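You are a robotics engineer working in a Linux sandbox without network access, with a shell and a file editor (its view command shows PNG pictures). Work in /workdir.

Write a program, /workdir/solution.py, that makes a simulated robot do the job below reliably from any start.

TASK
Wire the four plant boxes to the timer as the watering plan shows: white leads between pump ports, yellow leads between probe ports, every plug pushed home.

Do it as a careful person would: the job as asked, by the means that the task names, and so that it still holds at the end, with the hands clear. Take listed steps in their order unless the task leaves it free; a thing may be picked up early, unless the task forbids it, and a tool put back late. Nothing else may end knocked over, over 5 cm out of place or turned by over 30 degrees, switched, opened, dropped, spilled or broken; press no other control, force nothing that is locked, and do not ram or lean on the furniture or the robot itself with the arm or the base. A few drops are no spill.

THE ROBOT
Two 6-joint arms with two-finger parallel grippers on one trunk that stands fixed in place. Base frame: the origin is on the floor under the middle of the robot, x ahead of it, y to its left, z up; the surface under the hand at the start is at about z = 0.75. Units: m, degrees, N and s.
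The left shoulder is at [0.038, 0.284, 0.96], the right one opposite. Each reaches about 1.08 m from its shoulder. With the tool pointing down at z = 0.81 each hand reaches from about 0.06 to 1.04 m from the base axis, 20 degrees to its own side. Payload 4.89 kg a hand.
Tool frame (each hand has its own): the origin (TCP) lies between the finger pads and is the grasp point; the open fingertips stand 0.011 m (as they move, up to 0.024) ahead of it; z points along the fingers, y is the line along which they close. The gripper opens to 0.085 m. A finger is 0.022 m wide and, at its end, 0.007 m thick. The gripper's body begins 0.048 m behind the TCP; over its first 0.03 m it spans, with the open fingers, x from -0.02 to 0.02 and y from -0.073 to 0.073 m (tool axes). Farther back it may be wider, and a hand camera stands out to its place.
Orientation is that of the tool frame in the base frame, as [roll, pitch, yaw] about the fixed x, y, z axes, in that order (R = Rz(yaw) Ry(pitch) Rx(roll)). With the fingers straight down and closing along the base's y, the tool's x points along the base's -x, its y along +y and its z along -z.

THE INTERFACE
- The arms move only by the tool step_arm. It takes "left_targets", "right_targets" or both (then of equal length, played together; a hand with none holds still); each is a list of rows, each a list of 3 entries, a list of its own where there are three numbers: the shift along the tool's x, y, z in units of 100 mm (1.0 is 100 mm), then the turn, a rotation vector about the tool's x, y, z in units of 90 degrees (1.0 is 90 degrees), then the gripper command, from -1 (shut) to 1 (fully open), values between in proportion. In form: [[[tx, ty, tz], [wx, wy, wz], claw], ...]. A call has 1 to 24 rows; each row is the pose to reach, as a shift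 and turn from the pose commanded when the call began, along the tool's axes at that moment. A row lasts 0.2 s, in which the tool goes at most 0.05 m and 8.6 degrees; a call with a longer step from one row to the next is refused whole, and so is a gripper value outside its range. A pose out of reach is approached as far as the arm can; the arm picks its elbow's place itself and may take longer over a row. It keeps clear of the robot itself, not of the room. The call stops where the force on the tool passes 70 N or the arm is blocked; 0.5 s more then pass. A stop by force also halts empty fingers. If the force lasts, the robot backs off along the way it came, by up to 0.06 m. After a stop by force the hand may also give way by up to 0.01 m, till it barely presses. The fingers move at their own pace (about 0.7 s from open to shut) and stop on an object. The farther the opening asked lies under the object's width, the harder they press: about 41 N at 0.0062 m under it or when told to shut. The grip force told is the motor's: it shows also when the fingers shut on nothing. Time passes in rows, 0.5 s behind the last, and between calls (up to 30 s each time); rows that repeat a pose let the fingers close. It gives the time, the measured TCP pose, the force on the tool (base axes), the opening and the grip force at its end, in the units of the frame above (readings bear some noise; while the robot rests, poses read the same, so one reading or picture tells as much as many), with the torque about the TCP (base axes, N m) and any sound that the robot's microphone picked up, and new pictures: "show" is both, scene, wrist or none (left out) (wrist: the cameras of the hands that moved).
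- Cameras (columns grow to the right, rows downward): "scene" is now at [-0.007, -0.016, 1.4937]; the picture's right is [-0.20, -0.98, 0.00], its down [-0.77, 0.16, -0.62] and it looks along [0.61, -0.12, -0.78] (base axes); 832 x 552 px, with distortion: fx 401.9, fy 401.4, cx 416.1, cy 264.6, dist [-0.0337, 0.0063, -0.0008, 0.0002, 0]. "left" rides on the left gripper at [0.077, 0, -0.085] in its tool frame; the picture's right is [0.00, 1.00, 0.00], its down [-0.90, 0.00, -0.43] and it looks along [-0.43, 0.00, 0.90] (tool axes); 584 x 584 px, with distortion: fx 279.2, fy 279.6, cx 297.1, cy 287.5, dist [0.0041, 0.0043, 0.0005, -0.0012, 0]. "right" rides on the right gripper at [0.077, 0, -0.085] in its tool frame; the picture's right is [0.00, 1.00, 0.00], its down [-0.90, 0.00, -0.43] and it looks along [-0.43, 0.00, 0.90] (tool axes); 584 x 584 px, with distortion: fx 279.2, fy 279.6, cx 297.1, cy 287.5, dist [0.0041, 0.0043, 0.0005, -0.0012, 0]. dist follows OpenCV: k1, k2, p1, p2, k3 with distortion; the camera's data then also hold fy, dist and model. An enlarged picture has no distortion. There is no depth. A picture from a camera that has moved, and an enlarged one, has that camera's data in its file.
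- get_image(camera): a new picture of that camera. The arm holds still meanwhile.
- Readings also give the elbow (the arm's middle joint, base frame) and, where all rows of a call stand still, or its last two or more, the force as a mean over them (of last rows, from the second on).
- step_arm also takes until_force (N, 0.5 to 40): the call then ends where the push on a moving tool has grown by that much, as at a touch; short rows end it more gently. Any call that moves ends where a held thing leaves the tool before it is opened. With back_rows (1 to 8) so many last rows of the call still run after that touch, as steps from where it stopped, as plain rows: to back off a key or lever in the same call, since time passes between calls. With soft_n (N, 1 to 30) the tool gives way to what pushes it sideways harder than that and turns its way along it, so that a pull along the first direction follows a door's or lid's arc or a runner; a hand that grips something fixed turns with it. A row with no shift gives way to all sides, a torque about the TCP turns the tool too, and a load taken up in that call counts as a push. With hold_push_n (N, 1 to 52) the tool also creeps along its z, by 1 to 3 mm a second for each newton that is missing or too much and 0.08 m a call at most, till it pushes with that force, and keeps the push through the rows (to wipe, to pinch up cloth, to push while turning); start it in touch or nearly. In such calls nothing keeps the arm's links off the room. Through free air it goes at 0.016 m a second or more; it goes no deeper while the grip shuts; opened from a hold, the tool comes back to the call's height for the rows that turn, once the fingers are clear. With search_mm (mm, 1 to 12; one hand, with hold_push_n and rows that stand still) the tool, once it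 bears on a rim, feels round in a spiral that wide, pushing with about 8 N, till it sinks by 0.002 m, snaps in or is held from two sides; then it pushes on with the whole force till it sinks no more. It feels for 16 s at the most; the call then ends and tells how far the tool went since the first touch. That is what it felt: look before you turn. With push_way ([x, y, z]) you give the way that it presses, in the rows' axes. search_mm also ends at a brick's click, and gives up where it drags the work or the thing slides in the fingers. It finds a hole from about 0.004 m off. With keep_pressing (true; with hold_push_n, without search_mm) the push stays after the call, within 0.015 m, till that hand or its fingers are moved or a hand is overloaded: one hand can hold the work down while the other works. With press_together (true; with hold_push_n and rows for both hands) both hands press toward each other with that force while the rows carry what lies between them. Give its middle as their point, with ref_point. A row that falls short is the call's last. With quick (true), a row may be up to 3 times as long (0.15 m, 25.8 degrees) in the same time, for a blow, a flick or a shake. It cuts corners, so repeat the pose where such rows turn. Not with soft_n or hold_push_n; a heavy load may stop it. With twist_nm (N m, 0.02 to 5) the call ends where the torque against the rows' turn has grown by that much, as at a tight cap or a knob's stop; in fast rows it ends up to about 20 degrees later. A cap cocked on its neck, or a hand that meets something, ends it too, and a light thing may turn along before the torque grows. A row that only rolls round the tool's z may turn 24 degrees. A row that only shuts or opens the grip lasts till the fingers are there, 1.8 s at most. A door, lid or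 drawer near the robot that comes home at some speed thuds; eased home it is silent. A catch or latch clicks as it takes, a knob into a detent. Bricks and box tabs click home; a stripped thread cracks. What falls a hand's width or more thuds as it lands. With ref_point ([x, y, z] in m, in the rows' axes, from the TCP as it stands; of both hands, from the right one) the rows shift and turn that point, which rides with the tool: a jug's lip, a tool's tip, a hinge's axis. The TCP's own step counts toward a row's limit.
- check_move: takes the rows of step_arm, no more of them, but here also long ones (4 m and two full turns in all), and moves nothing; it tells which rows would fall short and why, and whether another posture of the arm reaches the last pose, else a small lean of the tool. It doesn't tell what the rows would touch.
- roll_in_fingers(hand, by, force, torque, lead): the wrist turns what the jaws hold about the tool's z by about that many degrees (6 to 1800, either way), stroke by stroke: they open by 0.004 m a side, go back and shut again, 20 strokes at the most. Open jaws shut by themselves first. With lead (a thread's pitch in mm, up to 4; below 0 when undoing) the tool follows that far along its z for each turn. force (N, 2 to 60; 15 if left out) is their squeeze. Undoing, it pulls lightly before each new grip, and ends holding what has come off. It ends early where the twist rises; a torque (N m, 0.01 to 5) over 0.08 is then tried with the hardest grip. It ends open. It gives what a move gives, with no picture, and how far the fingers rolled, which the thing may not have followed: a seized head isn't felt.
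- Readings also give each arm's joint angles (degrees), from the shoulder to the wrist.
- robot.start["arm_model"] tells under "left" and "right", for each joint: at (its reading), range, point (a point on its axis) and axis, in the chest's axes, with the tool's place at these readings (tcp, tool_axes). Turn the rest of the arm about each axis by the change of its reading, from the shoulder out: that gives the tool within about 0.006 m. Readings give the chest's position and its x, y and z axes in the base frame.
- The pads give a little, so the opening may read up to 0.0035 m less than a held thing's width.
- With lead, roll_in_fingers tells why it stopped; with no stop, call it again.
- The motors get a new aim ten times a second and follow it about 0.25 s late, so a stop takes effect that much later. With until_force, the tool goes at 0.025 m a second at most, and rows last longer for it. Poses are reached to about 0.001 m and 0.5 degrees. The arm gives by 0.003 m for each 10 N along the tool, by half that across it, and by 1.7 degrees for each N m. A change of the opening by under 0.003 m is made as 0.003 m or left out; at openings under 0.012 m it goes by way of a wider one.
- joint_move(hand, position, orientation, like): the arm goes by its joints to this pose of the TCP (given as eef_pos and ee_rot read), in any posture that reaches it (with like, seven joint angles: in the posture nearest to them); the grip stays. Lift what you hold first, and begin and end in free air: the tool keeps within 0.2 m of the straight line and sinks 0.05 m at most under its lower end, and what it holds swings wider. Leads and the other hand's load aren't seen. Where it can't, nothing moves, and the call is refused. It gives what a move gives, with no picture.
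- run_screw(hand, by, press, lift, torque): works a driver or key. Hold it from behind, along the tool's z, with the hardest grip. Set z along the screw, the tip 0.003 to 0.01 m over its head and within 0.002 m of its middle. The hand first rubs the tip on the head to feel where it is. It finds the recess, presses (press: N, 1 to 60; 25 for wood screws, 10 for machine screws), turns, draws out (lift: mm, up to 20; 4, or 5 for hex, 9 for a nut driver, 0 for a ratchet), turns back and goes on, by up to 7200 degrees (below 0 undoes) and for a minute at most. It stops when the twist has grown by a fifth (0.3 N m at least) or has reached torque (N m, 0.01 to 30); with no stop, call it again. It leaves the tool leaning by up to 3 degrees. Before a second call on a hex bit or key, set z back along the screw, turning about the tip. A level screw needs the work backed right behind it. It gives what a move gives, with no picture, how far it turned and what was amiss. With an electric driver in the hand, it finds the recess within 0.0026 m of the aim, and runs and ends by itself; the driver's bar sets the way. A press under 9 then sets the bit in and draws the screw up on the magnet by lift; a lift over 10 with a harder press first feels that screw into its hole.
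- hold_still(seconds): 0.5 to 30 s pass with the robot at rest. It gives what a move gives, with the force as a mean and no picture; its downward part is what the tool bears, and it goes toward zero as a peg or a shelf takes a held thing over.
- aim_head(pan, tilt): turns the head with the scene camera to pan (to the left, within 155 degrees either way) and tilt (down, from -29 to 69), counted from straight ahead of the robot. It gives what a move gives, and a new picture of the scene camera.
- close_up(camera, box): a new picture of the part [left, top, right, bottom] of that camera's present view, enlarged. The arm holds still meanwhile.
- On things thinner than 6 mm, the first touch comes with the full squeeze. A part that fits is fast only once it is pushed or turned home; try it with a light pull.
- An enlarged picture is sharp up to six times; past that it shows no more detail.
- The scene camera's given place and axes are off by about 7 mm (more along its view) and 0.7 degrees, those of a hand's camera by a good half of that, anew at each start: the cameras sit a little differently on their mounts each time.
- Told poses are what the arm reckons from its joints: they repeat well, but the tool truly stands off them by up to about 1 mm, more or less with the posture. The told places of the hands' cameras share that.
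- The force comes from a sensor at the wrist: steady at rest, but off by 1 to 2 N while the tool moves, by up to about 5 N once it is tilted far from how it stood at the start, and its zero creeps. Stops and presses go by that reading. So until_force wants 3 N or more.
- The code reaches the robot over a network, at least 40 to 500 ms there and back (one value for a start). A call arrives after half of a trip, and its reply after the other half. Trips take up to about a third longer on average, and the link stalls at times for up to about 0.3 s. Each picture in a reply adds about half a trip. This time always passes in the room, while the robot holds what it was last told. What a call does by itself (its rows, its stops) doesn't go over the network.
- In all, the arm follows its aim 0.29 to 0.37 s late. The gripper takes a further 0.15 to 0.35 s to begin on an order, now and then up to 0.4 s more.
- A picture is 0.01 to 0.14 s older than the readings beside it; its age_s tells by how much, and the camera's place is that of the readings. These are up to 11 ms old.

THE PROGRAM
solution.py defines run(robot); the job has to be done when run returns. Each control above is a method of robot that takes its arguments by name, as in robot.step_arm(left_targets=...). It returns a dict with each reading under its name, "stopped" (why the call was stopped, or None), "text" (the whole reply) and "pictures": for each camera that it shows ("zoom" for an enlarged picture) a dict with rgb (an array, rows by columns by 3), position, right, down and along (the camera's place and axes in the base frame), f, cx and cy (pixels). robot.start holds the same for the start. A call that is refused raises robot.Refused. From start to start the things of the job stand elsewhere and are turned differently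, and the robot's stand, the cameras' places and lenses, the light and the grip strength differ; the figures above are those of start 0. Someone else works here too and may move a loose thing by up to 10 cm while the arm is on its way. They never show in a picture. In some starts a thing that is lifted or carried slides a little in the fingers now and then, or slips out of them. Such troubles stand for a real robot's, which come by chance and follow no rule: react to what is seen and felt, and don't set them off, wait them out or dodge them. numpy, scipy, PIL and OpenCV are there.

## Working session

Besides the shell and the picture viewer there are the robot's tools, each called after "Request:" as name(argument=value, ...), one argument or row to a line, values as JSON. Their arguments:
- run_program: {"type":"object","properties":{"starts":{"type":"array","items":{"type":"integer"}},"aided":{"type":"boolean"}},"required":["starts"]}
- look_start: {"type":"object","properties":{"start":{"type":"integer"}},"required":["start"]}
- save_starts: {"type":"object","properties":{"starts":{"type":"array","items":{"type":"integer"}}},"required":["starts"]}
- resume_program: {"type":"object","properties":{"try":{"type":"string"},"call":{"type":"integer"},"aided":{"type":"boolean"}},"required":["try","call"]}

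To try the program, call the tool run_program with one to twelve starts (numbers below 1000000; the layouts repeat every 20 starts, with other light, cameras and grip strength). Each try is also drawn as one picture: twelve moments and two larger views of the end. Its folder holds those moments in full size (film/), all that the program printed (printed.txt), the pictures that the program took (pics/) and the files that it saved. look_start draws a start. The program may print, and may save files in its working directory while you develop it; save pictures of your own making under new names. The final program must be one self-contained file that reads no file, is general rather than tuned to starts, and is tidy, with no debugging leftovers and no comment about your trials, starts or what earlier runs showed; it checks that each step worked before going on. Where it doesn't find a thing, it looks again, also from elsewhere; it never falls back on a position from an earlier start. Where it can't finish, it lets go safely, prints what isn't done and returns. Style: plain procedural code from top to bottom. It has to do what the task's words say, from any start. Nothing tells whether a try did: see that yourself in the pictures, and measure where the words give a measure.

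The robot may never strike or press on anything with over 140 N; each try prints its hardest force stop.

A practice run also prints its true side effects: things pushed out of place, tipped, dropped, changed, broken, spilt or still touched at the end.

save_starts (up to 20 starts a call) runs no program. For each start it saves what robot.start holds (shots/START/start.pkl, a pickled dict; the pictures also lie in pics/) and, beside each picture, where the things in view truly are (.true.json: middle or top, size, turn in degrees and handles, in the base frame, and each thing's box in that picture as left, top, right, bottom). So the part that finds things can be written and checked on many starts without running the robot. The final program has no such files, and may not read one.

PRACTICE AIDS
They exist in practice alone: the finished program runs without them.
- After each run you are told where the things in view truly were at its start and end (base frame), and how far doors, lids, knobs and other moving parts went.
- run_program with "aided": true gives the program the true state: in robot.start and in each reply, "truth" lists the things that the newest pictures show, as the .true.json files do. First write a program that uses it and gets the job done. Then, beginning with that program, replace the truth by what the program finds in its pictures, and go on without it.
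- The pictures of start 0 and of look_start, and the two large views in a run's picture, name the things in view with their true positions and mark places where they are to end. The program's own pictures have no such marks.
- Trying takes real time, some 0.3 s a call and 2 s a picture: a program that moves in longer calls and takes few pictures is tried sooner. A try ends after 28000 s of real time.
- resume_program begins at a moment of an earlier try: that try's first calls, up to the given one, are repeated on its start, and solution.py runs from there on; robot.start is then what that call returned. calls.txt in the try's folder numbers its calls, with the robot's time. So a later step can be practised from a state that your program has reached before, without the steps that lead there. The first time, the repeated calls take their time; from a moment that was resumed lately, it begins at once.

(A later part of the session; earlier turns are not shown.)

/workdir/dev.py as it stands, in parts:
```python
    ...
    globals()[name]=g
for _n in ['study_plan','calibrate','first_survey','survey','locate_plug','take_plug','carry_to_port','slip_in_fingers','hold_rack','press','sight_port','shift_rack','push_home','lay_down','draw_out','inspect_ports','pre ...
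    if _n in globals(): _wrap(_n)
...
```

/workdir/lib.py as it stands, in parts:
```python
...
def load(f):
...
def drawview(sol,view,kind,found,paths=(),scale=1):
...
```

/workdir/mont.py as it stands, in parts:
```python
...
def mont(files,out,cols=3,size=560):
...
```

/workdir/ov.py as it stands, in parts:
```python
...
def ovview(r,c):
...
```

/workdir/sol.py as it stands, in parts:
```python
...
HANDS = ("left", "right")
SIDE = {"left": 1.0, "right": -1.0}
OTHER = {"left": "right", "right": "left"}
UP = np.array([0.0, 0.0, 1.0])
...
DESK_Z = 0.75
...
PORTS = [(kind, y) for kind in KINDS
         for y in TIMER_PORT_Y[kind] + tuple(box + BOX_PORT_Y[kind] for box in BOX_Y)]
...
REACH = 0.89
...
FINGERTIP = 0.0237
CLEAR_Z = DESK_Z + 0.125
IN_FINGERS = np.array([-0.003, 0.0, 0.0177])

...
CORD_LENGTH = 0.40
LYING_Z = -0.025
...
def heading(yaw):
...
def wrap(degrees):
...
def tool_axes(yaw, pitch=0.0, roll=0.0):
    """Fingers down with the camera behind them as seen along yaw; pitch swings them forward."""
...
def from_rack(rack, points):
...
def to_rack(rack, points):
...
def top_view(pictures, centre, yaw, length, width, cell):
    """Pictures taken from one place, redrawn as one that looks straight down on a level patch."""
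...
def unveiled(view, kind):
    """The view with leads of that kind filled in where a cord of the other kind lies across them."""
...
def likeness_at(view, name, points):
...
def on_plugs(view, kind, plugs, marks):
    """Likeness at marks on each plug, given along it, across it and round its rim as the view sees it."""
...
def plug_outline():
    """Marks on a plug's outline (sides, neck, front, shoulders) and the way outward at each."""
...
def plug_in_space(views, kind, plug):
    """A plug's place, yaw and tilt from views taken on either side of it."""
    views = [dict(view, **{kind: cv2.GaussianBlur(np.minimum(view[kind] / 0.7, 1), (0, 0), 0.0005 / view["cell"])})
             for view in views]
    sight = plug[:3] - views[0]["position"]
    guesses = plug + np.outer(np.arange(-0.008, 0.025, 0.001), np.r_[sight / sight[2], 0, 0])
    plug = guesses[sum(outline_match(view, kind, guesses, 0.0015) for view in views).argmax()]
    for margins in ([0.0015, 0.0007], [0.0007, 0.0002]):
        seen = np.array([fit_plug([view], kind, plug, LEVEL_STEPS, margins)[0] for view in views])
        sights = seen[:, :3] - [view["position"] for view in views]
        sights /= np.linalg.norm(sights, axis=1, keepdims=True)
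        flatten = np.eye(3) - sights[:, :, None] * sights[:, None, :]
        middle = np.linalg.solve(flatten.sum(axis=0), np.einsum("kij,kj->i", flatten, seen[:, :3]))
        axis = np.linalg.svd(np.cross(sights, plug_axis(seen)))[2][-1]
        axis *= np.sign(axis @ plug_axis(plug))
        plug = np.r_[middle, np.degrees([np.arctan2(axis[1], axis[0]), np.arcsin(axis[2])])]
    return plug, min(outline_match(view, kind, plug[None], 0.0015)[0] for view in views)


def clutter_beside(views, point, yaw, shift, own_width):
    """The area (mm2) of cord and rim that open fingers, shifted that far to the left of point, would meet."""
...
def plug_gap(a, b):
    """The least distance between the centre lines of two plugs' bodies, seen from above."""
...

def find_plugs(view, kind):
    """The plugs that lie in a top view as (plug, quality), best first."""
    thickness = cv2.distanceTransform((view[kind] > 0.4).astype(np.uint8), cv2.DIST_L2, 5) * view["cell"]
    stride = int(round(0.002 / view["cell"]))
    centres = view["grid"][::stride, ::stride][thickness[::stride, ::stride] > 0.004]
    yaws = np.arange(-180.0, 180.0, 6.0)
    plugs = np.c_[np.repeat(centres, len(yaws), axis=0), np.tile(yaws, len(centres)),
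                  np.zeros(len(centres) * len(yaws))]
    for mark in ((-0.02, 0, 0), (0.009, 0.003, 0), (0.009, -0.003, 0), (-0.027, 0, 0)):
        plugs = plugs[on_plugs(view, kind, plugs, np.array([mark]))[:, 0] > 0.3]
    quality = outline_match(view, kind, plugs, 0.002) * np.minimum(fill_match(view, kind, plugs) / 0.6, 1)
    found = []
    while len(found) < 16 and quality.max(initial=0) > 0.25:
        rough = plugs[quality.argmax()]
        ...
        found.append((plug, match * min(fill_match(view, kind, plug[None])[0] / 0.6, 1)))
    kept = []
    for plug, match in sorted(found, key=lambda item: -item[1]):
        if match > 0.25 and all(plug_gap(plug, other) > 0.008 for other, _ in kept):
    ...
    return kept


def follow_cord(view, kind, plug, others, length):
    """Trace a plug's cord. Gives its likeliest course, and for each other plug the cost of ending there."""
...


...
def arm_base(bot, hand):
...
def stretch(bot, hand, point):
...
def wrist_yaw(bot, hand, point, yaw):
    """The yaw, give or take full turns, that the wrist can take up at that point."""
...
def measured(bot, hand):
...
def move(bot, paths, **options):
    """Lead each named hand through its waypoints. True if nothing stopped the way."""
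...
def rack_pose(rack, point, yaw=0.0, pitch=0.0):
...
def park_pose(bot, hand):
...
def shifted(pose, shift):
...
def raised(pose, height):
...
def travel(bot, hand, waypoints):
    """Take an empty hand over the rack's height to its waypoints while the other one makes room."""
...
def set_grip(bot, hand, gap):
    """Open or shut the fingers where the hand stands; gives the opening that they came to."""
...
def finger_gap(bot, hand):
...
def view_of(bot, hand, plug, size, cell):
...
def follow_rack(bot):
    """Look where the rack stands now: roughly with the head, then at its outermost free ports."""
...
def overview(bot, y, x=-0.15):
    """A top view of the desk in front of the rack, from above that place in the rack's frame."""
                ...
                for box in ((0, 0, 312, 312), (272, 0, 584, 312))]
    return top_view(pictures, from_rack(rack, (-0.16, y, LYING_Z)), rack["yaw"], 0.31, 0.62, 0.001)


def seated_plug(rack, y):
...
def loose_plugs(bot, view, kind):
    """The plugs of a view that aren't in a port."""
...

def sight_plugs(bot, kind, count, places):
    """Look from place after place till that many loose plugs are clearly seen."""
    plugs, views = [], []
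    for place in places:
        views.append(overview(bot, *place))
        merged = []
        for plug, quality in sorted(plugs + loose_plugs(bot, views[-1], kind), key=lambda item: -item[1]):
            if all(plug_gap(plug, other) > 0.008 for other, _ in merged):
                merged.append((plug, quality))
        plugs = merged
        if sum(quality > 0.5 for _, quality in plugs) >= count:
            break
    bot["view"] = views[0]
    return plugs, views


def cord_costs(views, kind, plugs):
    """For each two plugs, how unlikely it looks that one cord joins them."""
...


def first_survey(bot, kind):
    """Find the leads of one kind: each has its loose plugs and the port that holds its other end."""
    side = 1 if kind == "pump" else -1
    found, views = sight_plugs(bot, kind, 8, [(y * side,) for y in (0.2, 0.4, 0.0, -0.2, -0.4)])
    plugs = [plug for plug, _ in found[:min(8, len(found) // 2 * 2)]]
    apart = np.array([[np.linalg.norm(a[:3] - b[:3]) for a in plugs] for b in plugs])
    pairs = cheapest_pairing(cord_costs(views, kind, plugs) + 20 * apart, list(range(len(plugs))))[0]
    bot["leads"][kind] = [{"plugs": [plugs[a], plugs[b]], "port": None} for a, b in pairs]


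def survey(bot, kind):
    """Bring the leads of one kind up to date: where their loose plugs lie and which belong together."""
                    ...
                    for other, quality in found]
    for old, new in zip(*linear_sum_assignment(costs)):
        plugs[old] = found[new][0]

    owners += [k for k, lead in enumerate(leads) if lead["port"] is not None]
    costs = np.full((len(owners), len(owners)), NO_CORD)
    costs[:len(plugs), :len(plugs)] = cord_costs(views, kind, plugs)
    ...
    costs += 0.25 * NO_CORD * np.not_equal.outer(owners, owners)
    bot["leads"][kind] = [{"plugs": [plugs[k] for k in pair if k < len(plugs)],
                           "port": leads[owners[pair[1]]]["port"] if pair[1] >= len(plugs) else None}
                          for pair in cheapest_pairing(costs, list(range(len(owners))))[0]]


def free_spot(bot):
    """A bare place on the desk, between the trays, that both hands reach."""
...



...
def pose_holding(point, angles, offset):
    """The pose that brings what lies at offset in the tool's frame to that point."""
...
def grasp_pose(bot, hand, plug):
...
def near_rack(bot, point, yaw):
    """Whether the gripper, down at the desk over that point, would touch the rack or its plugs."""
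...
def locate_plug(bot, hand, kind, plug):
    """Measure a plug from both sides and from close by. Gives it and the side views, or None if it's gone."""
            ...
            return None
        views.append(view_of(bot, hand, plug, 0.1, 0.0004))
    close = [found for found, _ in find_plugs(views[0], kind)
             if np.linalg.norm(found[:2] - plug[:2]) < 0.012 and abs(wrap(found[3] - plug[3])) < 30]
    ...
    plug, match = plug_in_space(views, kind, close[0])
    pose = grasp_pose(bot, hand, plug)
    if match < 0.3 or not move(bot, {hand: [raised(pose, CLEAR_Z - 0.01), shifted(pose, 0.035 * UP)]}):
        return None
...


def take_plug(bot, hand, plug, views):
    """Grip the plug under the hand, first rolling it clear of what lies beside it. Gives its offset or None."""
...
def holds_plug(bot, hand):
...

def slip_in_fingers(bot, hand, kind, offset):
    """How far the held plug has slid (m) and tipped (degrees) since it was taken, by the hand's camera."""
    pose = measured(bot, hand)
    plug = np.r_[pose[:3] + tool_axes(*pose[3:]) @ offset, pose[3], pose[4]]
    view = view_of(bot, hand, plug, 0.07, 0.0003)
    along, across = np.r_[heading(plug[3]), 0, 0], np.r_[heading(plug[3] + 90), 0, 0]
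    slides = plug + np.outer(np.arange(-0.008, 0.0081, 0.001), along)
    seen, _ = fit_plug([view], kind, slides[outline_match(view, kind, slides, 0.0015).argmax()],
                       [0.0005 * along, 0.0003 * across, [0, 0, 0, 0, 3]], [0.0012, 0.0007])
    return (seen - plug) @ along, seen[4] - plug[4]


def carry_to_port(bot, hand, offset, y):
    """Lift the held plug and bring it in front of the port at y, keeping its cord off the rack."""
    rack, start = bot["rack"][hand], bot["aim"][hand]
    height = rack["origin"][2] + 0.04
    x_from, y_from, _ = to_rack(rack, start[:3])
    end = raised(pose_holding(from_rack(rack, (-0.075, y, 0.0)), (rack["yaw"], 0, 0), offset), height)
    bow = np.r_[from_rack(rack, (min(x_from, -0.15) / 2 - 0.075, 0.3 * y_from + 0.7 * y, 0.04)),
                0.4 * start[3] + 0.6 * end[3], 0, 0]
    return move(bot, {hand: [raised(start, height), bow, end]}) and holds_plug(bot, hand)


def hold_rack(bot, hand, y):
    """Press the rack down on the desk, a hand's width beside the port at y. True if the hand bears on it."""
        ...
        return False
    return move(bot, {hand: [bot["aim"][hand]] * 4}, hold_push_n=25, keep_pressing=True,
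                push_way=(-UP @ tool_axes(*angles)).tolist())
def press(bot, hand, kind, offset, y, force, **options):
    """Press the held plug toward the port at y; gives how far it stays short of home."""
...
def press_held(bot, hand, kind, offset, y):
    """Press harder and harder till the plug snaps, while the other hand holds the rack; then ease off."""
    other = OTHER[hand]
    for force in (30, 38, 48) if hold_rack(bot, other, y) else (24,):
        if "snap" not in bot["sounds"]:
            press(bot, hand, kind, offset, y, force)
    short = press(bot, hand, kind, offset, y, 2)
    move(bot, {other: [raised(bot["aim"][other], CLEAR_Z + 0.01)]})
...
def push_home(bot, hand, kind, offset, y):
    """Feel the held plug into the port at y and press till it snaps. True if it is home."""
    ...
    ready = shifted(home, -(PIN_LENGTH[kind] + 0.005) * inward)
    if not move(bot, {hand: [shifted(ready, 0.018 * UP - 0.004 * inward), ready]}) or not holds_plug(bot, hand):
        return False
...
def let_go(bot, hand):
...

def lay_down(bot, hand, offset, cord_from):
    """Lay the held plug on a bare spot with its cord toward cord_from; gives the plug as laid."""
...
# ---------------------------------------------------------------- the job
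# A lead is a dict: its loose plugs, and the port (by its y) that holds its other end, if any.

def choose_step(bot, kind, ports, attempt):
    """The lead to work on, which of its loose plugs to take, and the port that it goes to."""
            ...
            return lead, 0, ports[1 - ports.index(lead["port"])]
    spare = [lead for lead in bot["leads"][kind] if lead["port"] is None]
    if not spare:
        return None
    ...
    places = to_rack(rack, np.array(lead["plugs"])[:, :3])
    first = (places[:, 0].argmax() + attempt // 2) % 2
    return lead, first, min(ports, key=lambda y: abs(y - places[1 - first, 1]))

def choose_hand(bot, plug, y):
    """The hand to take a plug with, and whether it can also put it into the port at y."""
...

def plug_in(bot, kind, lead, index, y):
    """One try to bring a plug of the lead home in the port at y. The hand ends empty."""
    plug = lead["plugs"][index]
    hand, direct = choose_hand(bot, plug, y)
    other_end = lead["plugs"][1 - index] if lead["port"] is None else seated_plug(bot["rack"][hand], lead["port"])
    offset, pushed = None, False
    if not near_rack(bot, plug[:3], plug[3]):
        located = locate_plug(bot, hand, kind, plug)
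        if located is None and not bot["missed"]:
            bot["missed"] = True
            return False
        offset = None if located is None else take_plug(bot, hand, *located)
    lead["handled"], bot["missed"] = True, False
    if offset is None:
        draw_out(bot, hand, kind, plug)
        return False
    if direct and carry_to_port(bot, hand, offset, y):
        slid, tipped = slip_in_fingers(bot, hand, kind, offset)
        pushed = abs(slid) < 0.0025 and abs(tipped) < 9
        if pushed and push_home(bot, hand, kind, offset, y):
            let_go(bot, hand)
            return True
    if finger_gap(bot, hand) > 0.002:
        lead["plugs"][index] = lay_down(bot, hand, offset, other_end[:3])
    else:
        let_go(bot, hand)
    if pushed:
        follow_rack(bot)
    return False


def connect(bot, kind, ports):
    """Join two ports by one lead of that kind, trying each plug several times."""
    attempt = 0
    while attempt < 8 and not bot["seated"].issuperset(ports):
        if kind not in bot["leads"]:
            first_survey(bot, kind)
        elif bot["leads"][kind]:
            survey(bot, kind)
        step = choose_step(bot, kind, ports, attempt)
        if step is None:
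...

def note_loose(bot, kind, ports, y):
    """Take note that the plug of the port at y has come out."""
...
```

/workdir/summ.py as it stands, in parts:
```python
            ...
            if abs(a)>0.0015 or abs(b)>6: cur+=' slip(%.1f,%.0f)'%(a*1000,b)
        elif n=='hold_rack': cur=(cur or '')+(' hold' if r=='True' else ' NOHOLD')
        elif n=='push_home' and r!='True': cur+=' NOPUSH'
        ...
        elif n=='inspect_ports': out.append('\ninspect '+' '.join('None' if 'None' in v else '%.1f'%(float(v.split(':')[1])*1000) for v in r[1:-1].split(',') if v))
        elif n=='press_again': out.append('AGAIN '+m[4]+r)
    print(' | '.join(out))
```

View /workdir/v/a.png

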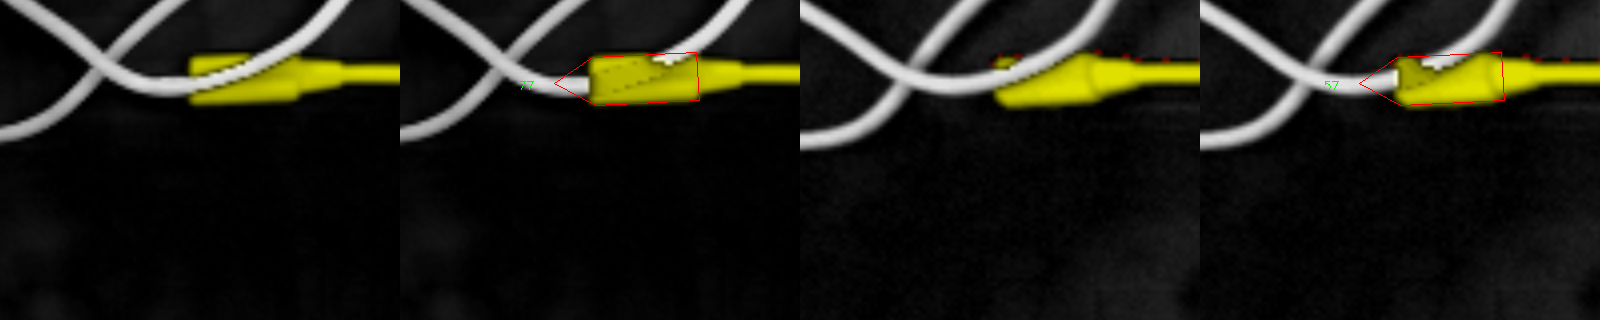

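```bash
cd /workdir && python3 - <<'E'
def sub(f,old,new,cnt=1):
    s=open(f).read(); assert old in s,(f,old); open(f,'w').write(s.replace(old,new))
def between(f,a,b,new):
    s=open(f).read(); i=s.index(a); j=s.index(b,i) if b else len(s); open(f,'w').write(s[:i]+new+s[j:])
L,S,H,J='src/40_leads.py','src/70_survey.py','src/80_handle.py','src/90_job.py'
sub(L,"np.arange(-0.008, 0.025, 0.001)","np.arange(-0.008, 0.04, 0.001)")
between(L,"    kept = []\n","def follow_cord",'''    return best_apart([(plug, quality) for plug, quality in found if quality > 0.25])


''')
sub(L,"def find_plugs(",'''def best_apart(found):
    """The (plug, quality) items, best first, without those that overlap a better one."""
    kept = []
    for plug, quality in sorted(found, key=lambda item: -item[1]):
        if all(plug_gap(plug, other) > 0.008 for other, _ in kept):
            kept.append((plug, quality))
    return kept


def find_plugs(''')
between(S,"def sight_plugs","def cord_costs",'''def sight_plugs(bot, kind, count, places):
    """Look from place after place till that many loose plugs are clearly seen."""
    plugs, views = [], []
    for place in places:
        views.append(overview(bot, *place))
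        for view in (views[-1], unveiled(views[-1], kind)):
            plugs = best_apart(plugs + loose_plugs(bot, view, kind))
            if sum(quality > 0.5 for _, quality in plugs) >= count:
                return plugs, views
    return plugs, views


''')
between(S,"    for old, new in zip(*linear_sum","\n    owners +=",'''    seen, matches = linear_sum_assignment(costs)
    for old, new in zip(seen, matches):
        plugs[old] = found[new][0]
''')
sub(S,'''if k < len(plugs)],
''','''if k < len(plugs)],
                           "seen": [k in seen for k in pair if k < len(plugs)],
''')
between(S,"def free_spot",None,'''def free_spot(bot, view, hands, tether, start=None, drag=0.0):
    """A bare place that the hands reach, within a slack cord of tether and at least drag away from start."""
    taken = (np.maximum(view["pump"], view["probe"]) > 0.6) | (view["rim"] > 0) | ~view["seen"]
    taken = cv2.morphologyEx(taken.astype(np.uint8), cv2.MORPH_OPEN, np.ones((2, 2)))
    room = cv2.distanceTransform(np.pad(1 - taken, 1), cv2.DIST_L2, 5)[1:-1, 1:-1] * view["cell"]

    def distance(point):
        return np.linalg.norm(view["grid"][..., :2] - point[:2], axis=2)

    x, y, _ = np.moveaxis(to_rack(bot["rack"]["left"], view["grid"]), -1, 0)
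    excess = [abs(x + 0.175) - 0.06, abs(y) - 0.37, abs(distance(tether) - 0.21) - 0.06]
    excess += [distance(arm_base(bot, hand)) - REACH + 0.04 for hand in hands]
    excess += [] if start is None else [drag - distance(start)]
    merit = np.minimum(room, 0.045) - 0.03 * distance(view["position"]) - 0.7 * np.maximum(excess, 0).sum(axis=0)
    return view["grid"][np.unravel_index(merit.argmax(), merit.shape)]
''')
sub(S,'''    return top_view(pictures, from_rack(rack, (-0.16, y, LYING_Z)), rack["yaw"], 0.31, 0.62, 0.001)''',
'''    bot["view"] = top_view(pictures, from_rack(rack, (-0.16, y, LYING_Z)), rack["yaw"], 0.31, 0.62, 0.001)
    return bot["view"]''')

sub(H,"view_of(bot, hand, plug, 0.1, 0.0004)","view_of(bot, hand, plug, 0.12, 0.0004)")
between(H,"    close = [found","    pose = grasp_pose(bot, hand, plug)\n    if match",'''    known = np.array([other[:2] for lead in bot["leads"][kind] for other in lead["plugs"]])
    close = [found for found, _ in find_plugs(views[0], kind) if abs(wrap(found[3] - plug[3])) < 30
             and np.linalg.norm(found[:2] - plug[:2]) < min(0.025, *np.linalg.norm(found[:2] - known, axis=1) + 0.001)]
    if not close:
        return None
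    plug, match = plug_in_space(views, kind, close[0])
''')
between(H,"def slip_in_fingers","def hold_rack",'''def slip_in_fingers(bot, hand, kind, offset):
    """How far the front of the held plug has slid since it was taken, by the hand's camera."""
    pose = measured(bot, hand)
    plug = np.r_[pose[:3] + tool_axes(*pose[3:]) @ offset, pose[3], pose[4]]
    view = view_of(bot, hand, plug, 0.07, 0.0003)
    marks, outward = plug_outline()
    front, step = marks[marks[:, 0] > 0.012], 0.0006 * outward[marks[:, 0] > 0.012]
    slides = np.arange(-0.009, 0.0091, 0.0005)
    plugs = plug + np.outer(slides, np.r_[heading(plug[3]), 0, 0])
    contrast = on_plugs(view, kind, plugs, front - step) - on_plugs(view, kind, plugs, front + step)
    return slides[contrast.mean(axis=1).argmax()]


def carry_to_port(bot, hand, offset, y):
    """Bring the held plug over the other cords and in front of the port at y, keeping its cord off the rack."""
    rack, start = bot["rack"][hand], bot["aim"][hand]
    x_from, y_from, _ = to_rack(rack, start[:3])
    end = raised(pose_holding(from_rack(rack, (-0.105, y, 0.0)), (rack["yaw"], 0, 0), offset), CARRY_Z)
    bow = np.r_[from_rack(rack, (min(x_from, -0.15) / 2 - 0.075, 0.3 * y_from + 0.7 * y, 0.0)),
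                0.4 * start[3] + 0.6 * end[3], 0, 0]
    return move(bot, {hand: [raised(start, CARRY_Z), raised(bow, CARRY_Z), end]}) and holds_plug(bot, hand)


''')
sub('src/10_head.py',"IN_FINGERS =","CARRY_Z = DESK_Z + 0.11\nIN_FINGERS =")
sub(H,"hold_push_n=25, keep","hold_push_n=30, keep")
between(H,"    for force in (30, 38, 48)","    short = press(bot, hand, kind, offset, y, 2)",'''    for force in (27, 32, 37, 42, 47) if hold_rack(bot, other, y) else (24,):
        if press(bot, hand, kind, offset, y, force) < -0.003 or "snap" in bot["sounds"]:
            break
''')
sub(H,"[shifted(ready, 0.018 * UP - 0.004 * inward), ready]","[shifted(ready, 0.044 * UP - 0.004 * inward), ready]")
between(H,"def lay_down",None,'''def set_down(bot, hand, pose):
    """Lower what the hand holds till it touches near that pose, and let it go."""
    move(bot, {hand: [raised(bot["aim"][hand], CARRY_Z), raised(pose, CARRY_Z), shifted(pose, 0.008 * UP)]})
    move(bot, {hand: [shifted(pose, -0.007 * UP)]}, until_force=4)
    let_go(bot, hand)


def lay_down(bot, hand, offset, spot, tether):
    """Lay the held plug on that spot with its cord toward tether; gives the plug as laid."""
    away = spot - tether
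    yaw = wrist_yaw(bot, hand, spot, np.clip(np.degrees(np.arctan2(away[1], away[0])), -100, 100))
    set_down(bot, hand, pose_holding(spot, (yaw, 0, 0), offset))
    return np.r_[spot, yaw, 0.0]


def draw_out(bot, hand, kind, plug, tether):
    """Take a plug that can't be gripped where it lies by its cord and draw it to a bare spot."""
    view = unveiled(overview(bot, to_rack(bot["rack"][hand], plug[:3])[1], -0.12), kind)
    course = follow_cord(view, kind, plug, [], 0.16)[0]
    best_cost, best = np.inf, None
    for k in range(2, len(course) - 8):
        way = course[k - 1] - course[k + 1]
        yaw = wrap(2 * np.degrees(np.arctan2(way[1], way[0]))) / 2
        cost = clutter_beside([view], course[k], yaw, 0.0, 0.005) + 2 * k
        if cost < best_cost and likeness_at(view, kind, course[k - 1:k + 2]).min() > 0.4 \\
                and not near_rack(bot, course[k], yaw) and stretch(bot, hand, course[k]) < REACH:
            best_cost, best = cost, (course[k], (yaw, 0, 0))
    if best is None:
        return
    pose = pose_holding(*best, FINGERTIP * UP)
    travel(bot, hand, [raised(pose, CLEAR_Z), shifted(pose, 0.02 * UP)])
    move(bot, {hand: [shifted(pose, -0.008 * UP)]}, until_force=4)
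    move(bot, {hand: [shifted(bot["aim"][hand], -0.0015 * UP)]})
    if 0.001 < set_grip(bot, hand, 0.0) < 0.007:
        spot = free_spot(bot, view, [hand], tether, plug, 0.07 + np.linalg.norm(best[0] - plug[:3]))
        set_down(bot, hand, shifted(pose, spot - best[0] + 0.008 * UP))
    else:
        let_go(bot, hand)


def grip_at_port(bot, y, gap):
    """Shut a hand on the plug that stands off the port at y by gap; gives that hand."""
    hand = "left" if y > 0 else "right"
    rack = bot["rack"][hand]
    pose = shifted(grasp_pose(bot, hand, seated_plug(rack, y)), -gap * heading(rack["yaw"]))
    if stretch(bot, hand, pose) > REACH:
        hand = OTHER[hand]
    travel(bot, hand, [raised(pose, CLEAR_Z), shifted(pose, 0.02 * UP)])
    move(bot, {hand: [pose]}, until_force=5)
    set_grip(bot, hand, 0.0)
    bot["sounds"] = ""
    return hand


def press_again(bot, kind, y, gap):
    """Push home a plug that stands off its port by gap. True if it is home."""
    hand = grip_at_port(bot, y, gap)
    home = holds_plug(bot, hand) and (press_held(bot, hand, kind, IN_FINGERS, y) < 0.0015 or "snap" in bot["sounds"])
    let_go(bot, hand)
    return home


def lay_out_afresh(bot, y):
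    """Unplug the lead at y, lift it clear and lay it along the desk. Gives its plugs as laid, or None."""
    hand = grip_at_port(bot, y, 0.0)
    rack, other, side = bot["rack"][hand], OTHER[hand], SIDE[hand]
    if holds_plug(bot, hand) and hold_rack(bot, other, y):
        move(bot, {hand: [shifted(bot["aim"][hand], -0.003 * k * heading(rack["yaw"])) for k in range(1, 11)]})
    if "pop" not in bot["sounds"]:
        let_go(bot, hand)
        return None
    move(bot, {other: [raised(bot["aim"][other], CLEAR_Z), park_pose(bot, other)]})
    move(bot, {hand: [raised(bot["aim"][hand], CARRY_Z), rack_pose(rack, (-0.14, y, CORD_LENGTH + 0.07))]},
         until_force=8)
    move(bot, {hand: [rack_pose(rack, (-0.21, 0.05 * side, CORD_LENGTH + 0.04), 90 * side)] * 8})
    set_down(bot, hand, rack_pose(rack, (-0.21, 0.3 * side, LYING_Z + IN_FINGERS[2]), 90 * side))
    return [np.r_[from_rack(rack, (-0.21, place * side, LYING_Z)), 90 * side, 0] for place in (0.3, -0.05)]
''')

between(J,"    first = (places","def choose_hand",'''    first = (places[:, 0].argmax() + attempt // 2) % 2 if all(lead["seen"]) else np.argmax(lead["seen"])
    return lead, first, min(ports, key=lambda y: abs(y - places[1 - first, 1]))


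''')
sub(S,'''[plugs[a], plugs[b]], "port": None}''','''[plugs[a], plugs[b]], "seen": [True, True], "port": None}''')
between(J,"def plug_in(","def note_loose",'''def plug_in(bot, kind, lead, index, y):
    """One try to bring a plug of the lead home in the port at y. The hand ends empty."""
    plug = lead["plugs"][index]
    hand, direct = choose_hand(bot, plug, y)
    tether = (lead["plugs"][1 - index] if lead["port"] is None else seated_plug(bot["rack"][hand], lead["port"]))[:3]
    view = bot["view"] if direct else overview(bot, 0.08 * SIDE[hand])
    offset, pushed = None, False
    if not near_rack(bot, plug[:3], plug[3]):
        located = locate_plug(bot, hand, kind, plug)
        if located is None and not bot["missed"]:
            bot["missed"] = True
            return False
        offset = None if located is None else take_plug(bot, hand, *located)
    lead["handled"], bot["missed"] = True, False
    if offset is None:
        draw_out(bot, hand, kind, plug, tether)
        return False
    if direct and carry_to_port(bot, hand, offset, y):
        pushed = abs(slip_in_fingers(bot, hand, kind, offset)) < 0.0032
        if pushed and push_home(bot, hand, kind, offset, y):
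            let_go(bot, hand)
            return True
    if finger_gap(bot, hand) > 0.002:
        spot = free_spot(bot, view, [hand] if direct else HANDS, tether)
        lead["plugs"][index] = lay_down(bot, hand, offset, spot, tether)
    else:
        let_go(bot, hand)
    if pushed:
        follow_rack(bot)
    return False


def connect(bot, kind, ports):
    """Join two ports by one lead of that kind, trying each plug several times."""
    attempt = 0
    for _ in range(16):
        if bot["seated"].issuperset(ports):
            return
        if bot["leads"].get(kind):
            survey(bot, kind)
        else:
            first_survey(bot, kind)
        step = choose_step(bot, kind, ports, attempt)
        if step is None:
            return
        lead, index, y = step
        attempt += 1
        if lead["port"] is not None and (attempt > 6 or not lead["seen"][index]):
            plugs = lay_out_afresh(bot, lead["port"])
            if plugs:
                attempt = 0
                bot["seated"].discard(lead["port"])
                lead.update(plugs=plugs, port=None, handled=True)
        elif not lead["seen"][index]:
            return
        elif plug_in(bot, kind, lead, index, y):
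            attempt = 0
            bot["seated"].add(y)
            lead["port"] = y
            del lead["plugs"][index]
            bot["leads"][kind] = [lead for lead in bot["leads"][kind] if lead["plugs"]]


''')
between(S,"def first_survey","    apart =",'''def first_survey(bot, kind):
    """Find the unused leads of one kind, starting over their tray."""
    side = 1 if kind == "pump" else -1
    count = sum(name == kind and y not in bot["seated"] for name, y in PORTS)
    found, views = sight_plugs(bot, kind, count, [(y * side,) for y in (0.2, 0.4, 0.0, -0.2, -0.4)])
    plugs = [plug for plug, _ in found[:min(count, len(found)) // 2 * 2]]
''')
sub(J,"# A lead is a dict: its loose plugs, and the port (by its y) that holds its other end, if any.","# A lead is a dict: its loose plugs, whether each was seen in the last survey,\n# and the port (by its y) that holds its other end, if any.")
sub(J,'''if lead["port"] is None]
    if not spare''','''if lead["port"] is None and any(lead["seen"])]
    if not spare''')
sub(J,'''        elif not lead["seen"][index]:
            return
''','')
sub('dev.py',"'hold_rack',","'hold_rack','lay_out_afresh',")
between('summ.py',"            a,b=map","        elif n=='hold_rack'","            if abs(float(r))>0.0021: cur+=' slip(%.1f)'%(float(r)*1000)\n")
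sub('summ.py',"        elif n=='press_again'","        elif n=='lay_out_afresh': out.append(f'c{m[2]} AFRESH'+(cur or '')+r[:4]); cur=None\n        elif n=='press_again'")
open('ed.py','w').write('''def sub(f,old,new,cnt=1):
    s=open(f).read(); assert old in s,(f,old); open(f,'w').write(s.replace(old,new))
def between(f,a,b,new):
    s=open(f).read(); i=s.index(a); j=s.index(b,i) if b else len(s); open(f,'w').write(s[:i]+new+s[j:])
L,M,S,H,J='src/40_leads.py','src/60_motion.py','src/70_survey.py','src/80_handle.py','src/90_job.py'
''')
E
./build.sh dev.py; python3 -c "import solution"; python3 -m pyflakes sol.py 2>&1 | head; cat > t8.py <<'E'
from ov import *
from mont import mont
import re
ims=[]
class Rb: start=pickle.load(open('shots/12/start.pkl','rb'))
for r,c,port,hands in (('009_start11',329,-0.259,['right']),('009_start12',212,0.184,HANDS),('009_start12',38,-0.105,HANDS),('009_start0',308,0.259,['left'])):
    v,st=ovview(r,c); st['robot']=Rb
    t=seated_plug(st['rack']['left'],port)[:3]
    s=free_spot(st,v,hands,t)
    ims.append(lib.drawview(sol,v,'pump',[(np.r_[s,90,0],1)]))
mont(ims,'v/a.png',2,620)
E
python3 t8.py
```

```text
python3.13: No module named pyflakes
```

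View /workdir/v/a.png

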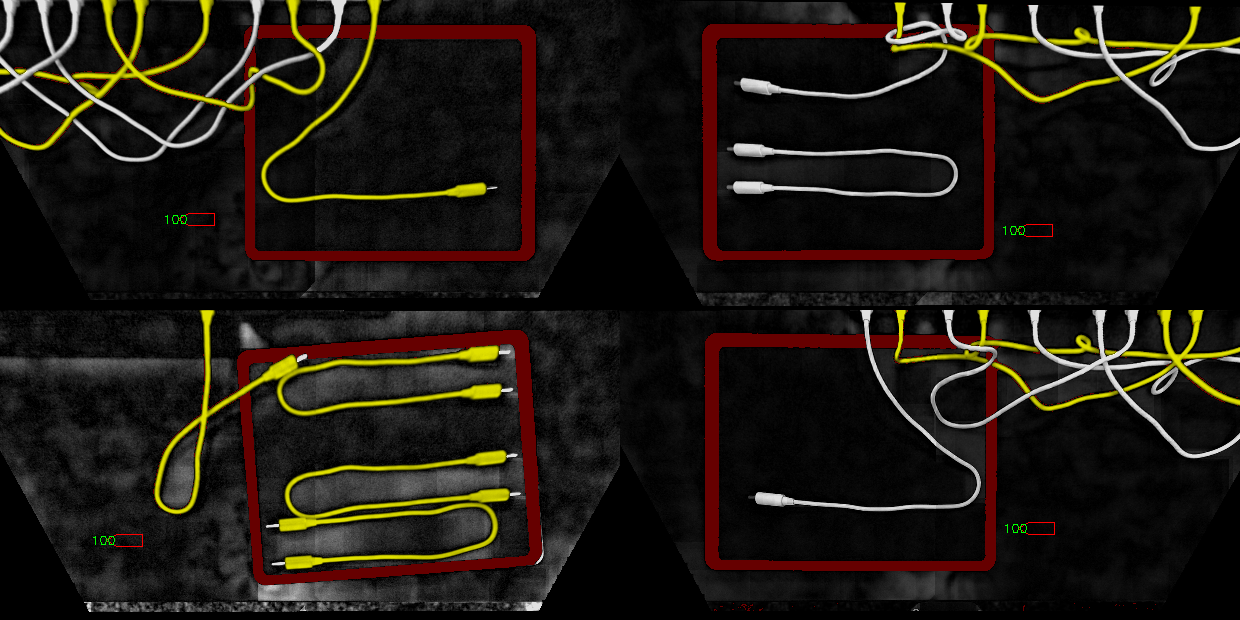

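```bash
cd /workdir && ls && wc -l src/*.py && cat build.sh && cat dev.py
```

```text
base.py
build.sh
dev.py
e1.py
ed.py
lib.py
lim.py
mont.py
ov.py
pics
pv.py
runs
seg.sh
shots
sol.py
solution.py
src
src_009
start0
summ.py
t1.py
t2.py
t3.py
t4.py
t5.py
t6.py
t7.py
t8.py
t_survey.py
v
   73 src/10_head.py
   52 src/20_geom.py
  153 src/30_rack.py
  223 src/40_leads.py
  137 src/60_motion.py
  201 src/70_survey.py
  237 src/80_handle.py
  148 src/90_job.py
 1224 total
#!/bin/bash
cd /workdir; cat src/[0-9]*.py > sol.py; cat sol.py $@ > solution.py


# ======== DEV
import time as _t, pickle as _pk
np.set_printoptions(precision=4,suppress=True,linewidth=200)
_B={'n':0}
def _fmt(v):
    if isinstance(v,dict): return '{..}' if ('robot' in v or 'grid' in v) else '{'+','.join(f'{k}:{_fmt(x)}' for k,x in v.items())+'}'
    if isinstance(v,(list,tuple)): return '('+', '.join(_fmt(x) for x in v)+')'
    if isinstance(v,np.ndarray): return '['+' '.join('%.4f'%x if abs(x)<1.2 else '%.1f'%x for x in v.ravel())+']'
    if isinstance(v,(float,np.floating)): return '%.4f'%v
    return str(v)
def _wrap(name,pre=False):
    f=globals()[name]
    def g(bot,*a,**k):
        _B['bot']=bot
        if pre: print(f"{bot['reply']['time']:.0f} c{_B.get('c',0)} >{name}",_fmt(a))
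        r=f(bot,*a,**k)
        print(f"{bot['reply']['time']:.0f} c{_B.get('c',0)}  {name}",_fmt(a) if name in('sight_port','shift_rack','press_again','draw_out') else a[0] if a and isinstance(a[0],str) else '','->',_fmt(r) if name!='study_plan' else _fmt(r[0])+str(r[1] and list(r[1].values())))
        if name=='calibrate': print(_fmt(bot['rack']),_fmt(bot['mount']))
        if name in('survey','first_survey'):
            print('     leads',[(l['port'] and round(l['port'],3),[(*(to_rack(bot['rack']['left'],p[:3])[:2]*1000).round().astype(int).tolist(),int(p[3])) for p in l['plugs']]) for l in bot['leads'][a[0]]])
        if name in('plug_in','calibrate'):
            _pk.dump({k:v for k,v in bot.items() if k in('rack','mount','leads','seated','gap','aim')},open(f"state_{_B.get('c',0):03d}.pkl",'wb'))
        return r
    globals()[name]=g
for _n in ['study_plan','calibrate','first_survey','survey','locate_plug','take_plug','carry_to_port','slip_in_fingers','hold_rack','lay_out_afresh','press','sight_port','shift_rack','push_home','lay_down','draw_out','inspect_ports','press_again']:
    if _n in globals(): _wrap(_n)
_wrap('plug_in',True)
_move=move
def move(bot,paths,**o):
    ok=_move(bot,paths,**o); r=bot['reply']
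    if not ok or o or r.get('heard'):
        h=list(paths)[0]
        print(f"      mv {r['time']} {h}",{k:v for k,v in o.items() if k in('until_force','hold_push_n','search_mm')},_fmt(measured(bot,h)),r[h+'_ft_force'],r[h+'_finger_gap'],r[h+'_gripper_force'],r.get(f'the {h} tool went since the first touch',''),'HEARD '+str(r['heard']) if r.get('heard') else '',(r['stopped'] or '').split('): ')[-1].replace('the force on the tool changed by as much as was asked','touch').split(';')[0][:90])
    return ok
def _draw(view,found,tag):
    im=(np.clip(np.dstack([view['pump']*.8,view['pump']*.8+view['probe']*.8,view['pump']*.8+view['probe']*.8+view['rim']*.4]),0,1)*255).astype(np.uint8)
    P=lambda X:project(view,X).round().astype(np.int32)
    for pl,q in found:
        ax=plug_axis(pl);n=np.cross(ax,[0,0,1]);c=pl[:3]
        cv2.polylines(im,[P(np.array([c+a*ax+b*n for a,b in [(-.013,.006),(.013,.006),(.023,0),(.013,-.006),(-.013,-.006)]]))],True,(0,0,255),1)
        cv2.putText(im,'%d'%(q*100),tuple(int(v) for v in P(c+0.03*ax)+[-8,4]),0,0.4,(0,255,0),1)
    cv2.imwrite(f"d{_B.get('c',0):03d}_{tag}.jpg",im)
_fp=find_plugs
def find_plugs(view,kind):
    r=_fp(view,kind); _draw(view,r,'ov' if view['cell']>0.0009 else 'ab'); print('     q',[round(float(q),2) for _,q in r]); return r
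_vo=view_of
def view_of(bot,hand,plug,size,cell):
    v=_vo(bot,hand,plug,size,cell)
    tr=[t for t in _B.get('truth') or [] if 'plug' in t['name'] and np.linalg.norm(np.array(t['centre'])-plug[:3])<0.015]
    if tr and cell<0.00035: print('     TRUE',tr[0]['centre'],tr[0]['yaw'],tr[0]['tilt'],'vs',_fmt(plug))
    _B.setdefault('log',[]).append(dict(z=_B['z'],c=_B['c'],hand=hand,plug=plug,size=size,cell=cell,mount=bot['mount'][hand],true=tr,pose=measured(bot,hand)))
    _pk.dump(_B['log'],open('views.pkl','wb'))
    return v
class _R:
    def __init__(s,r): s.r=r; s.start=r.start; s.Refused=r.Refused
    def __getattr__(s,n):
        def f(**k):
            _B['c']=_B.get('c',0)+1
            if n=='close_up': _B['z']=_B.get('z',-1)+1
            x=getattr(s.r,n)(**k)
            if x.get('truth'): _B['truth']=x['truth']
            if x.get('time',0)>_B.get('limit',1500): raise TimeoutError
            return x
        return f
_run=run
def run(robot):
    t=_t.time()
    try: _run(_R(robot))
    except TimeoutError: print('LIMIT')
    b=_B['bot']
    if b['rack']:
        sc=robot.get_image(camera='scene')['pictures']['scene']; px=project(sc,from_rack(b['rack']['scene'],[(x,y,-0.03) for x in(-0.3,0.1) for y in(-0.42,0.42)]))
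        px=np.clip(px,0,[831,551]); z=robot.close_up(camera='scene',box=[int(v) for v in np.r_[px.min(0),px.max(0)]])['pictures']['zoom']; cv2.imwrite('final.png',z['rgb'][:,:,::-1])
        print('rack now',_fmt(find_rack(sc)))
    print('real',_t.time()-t); print(' '*3000)
```

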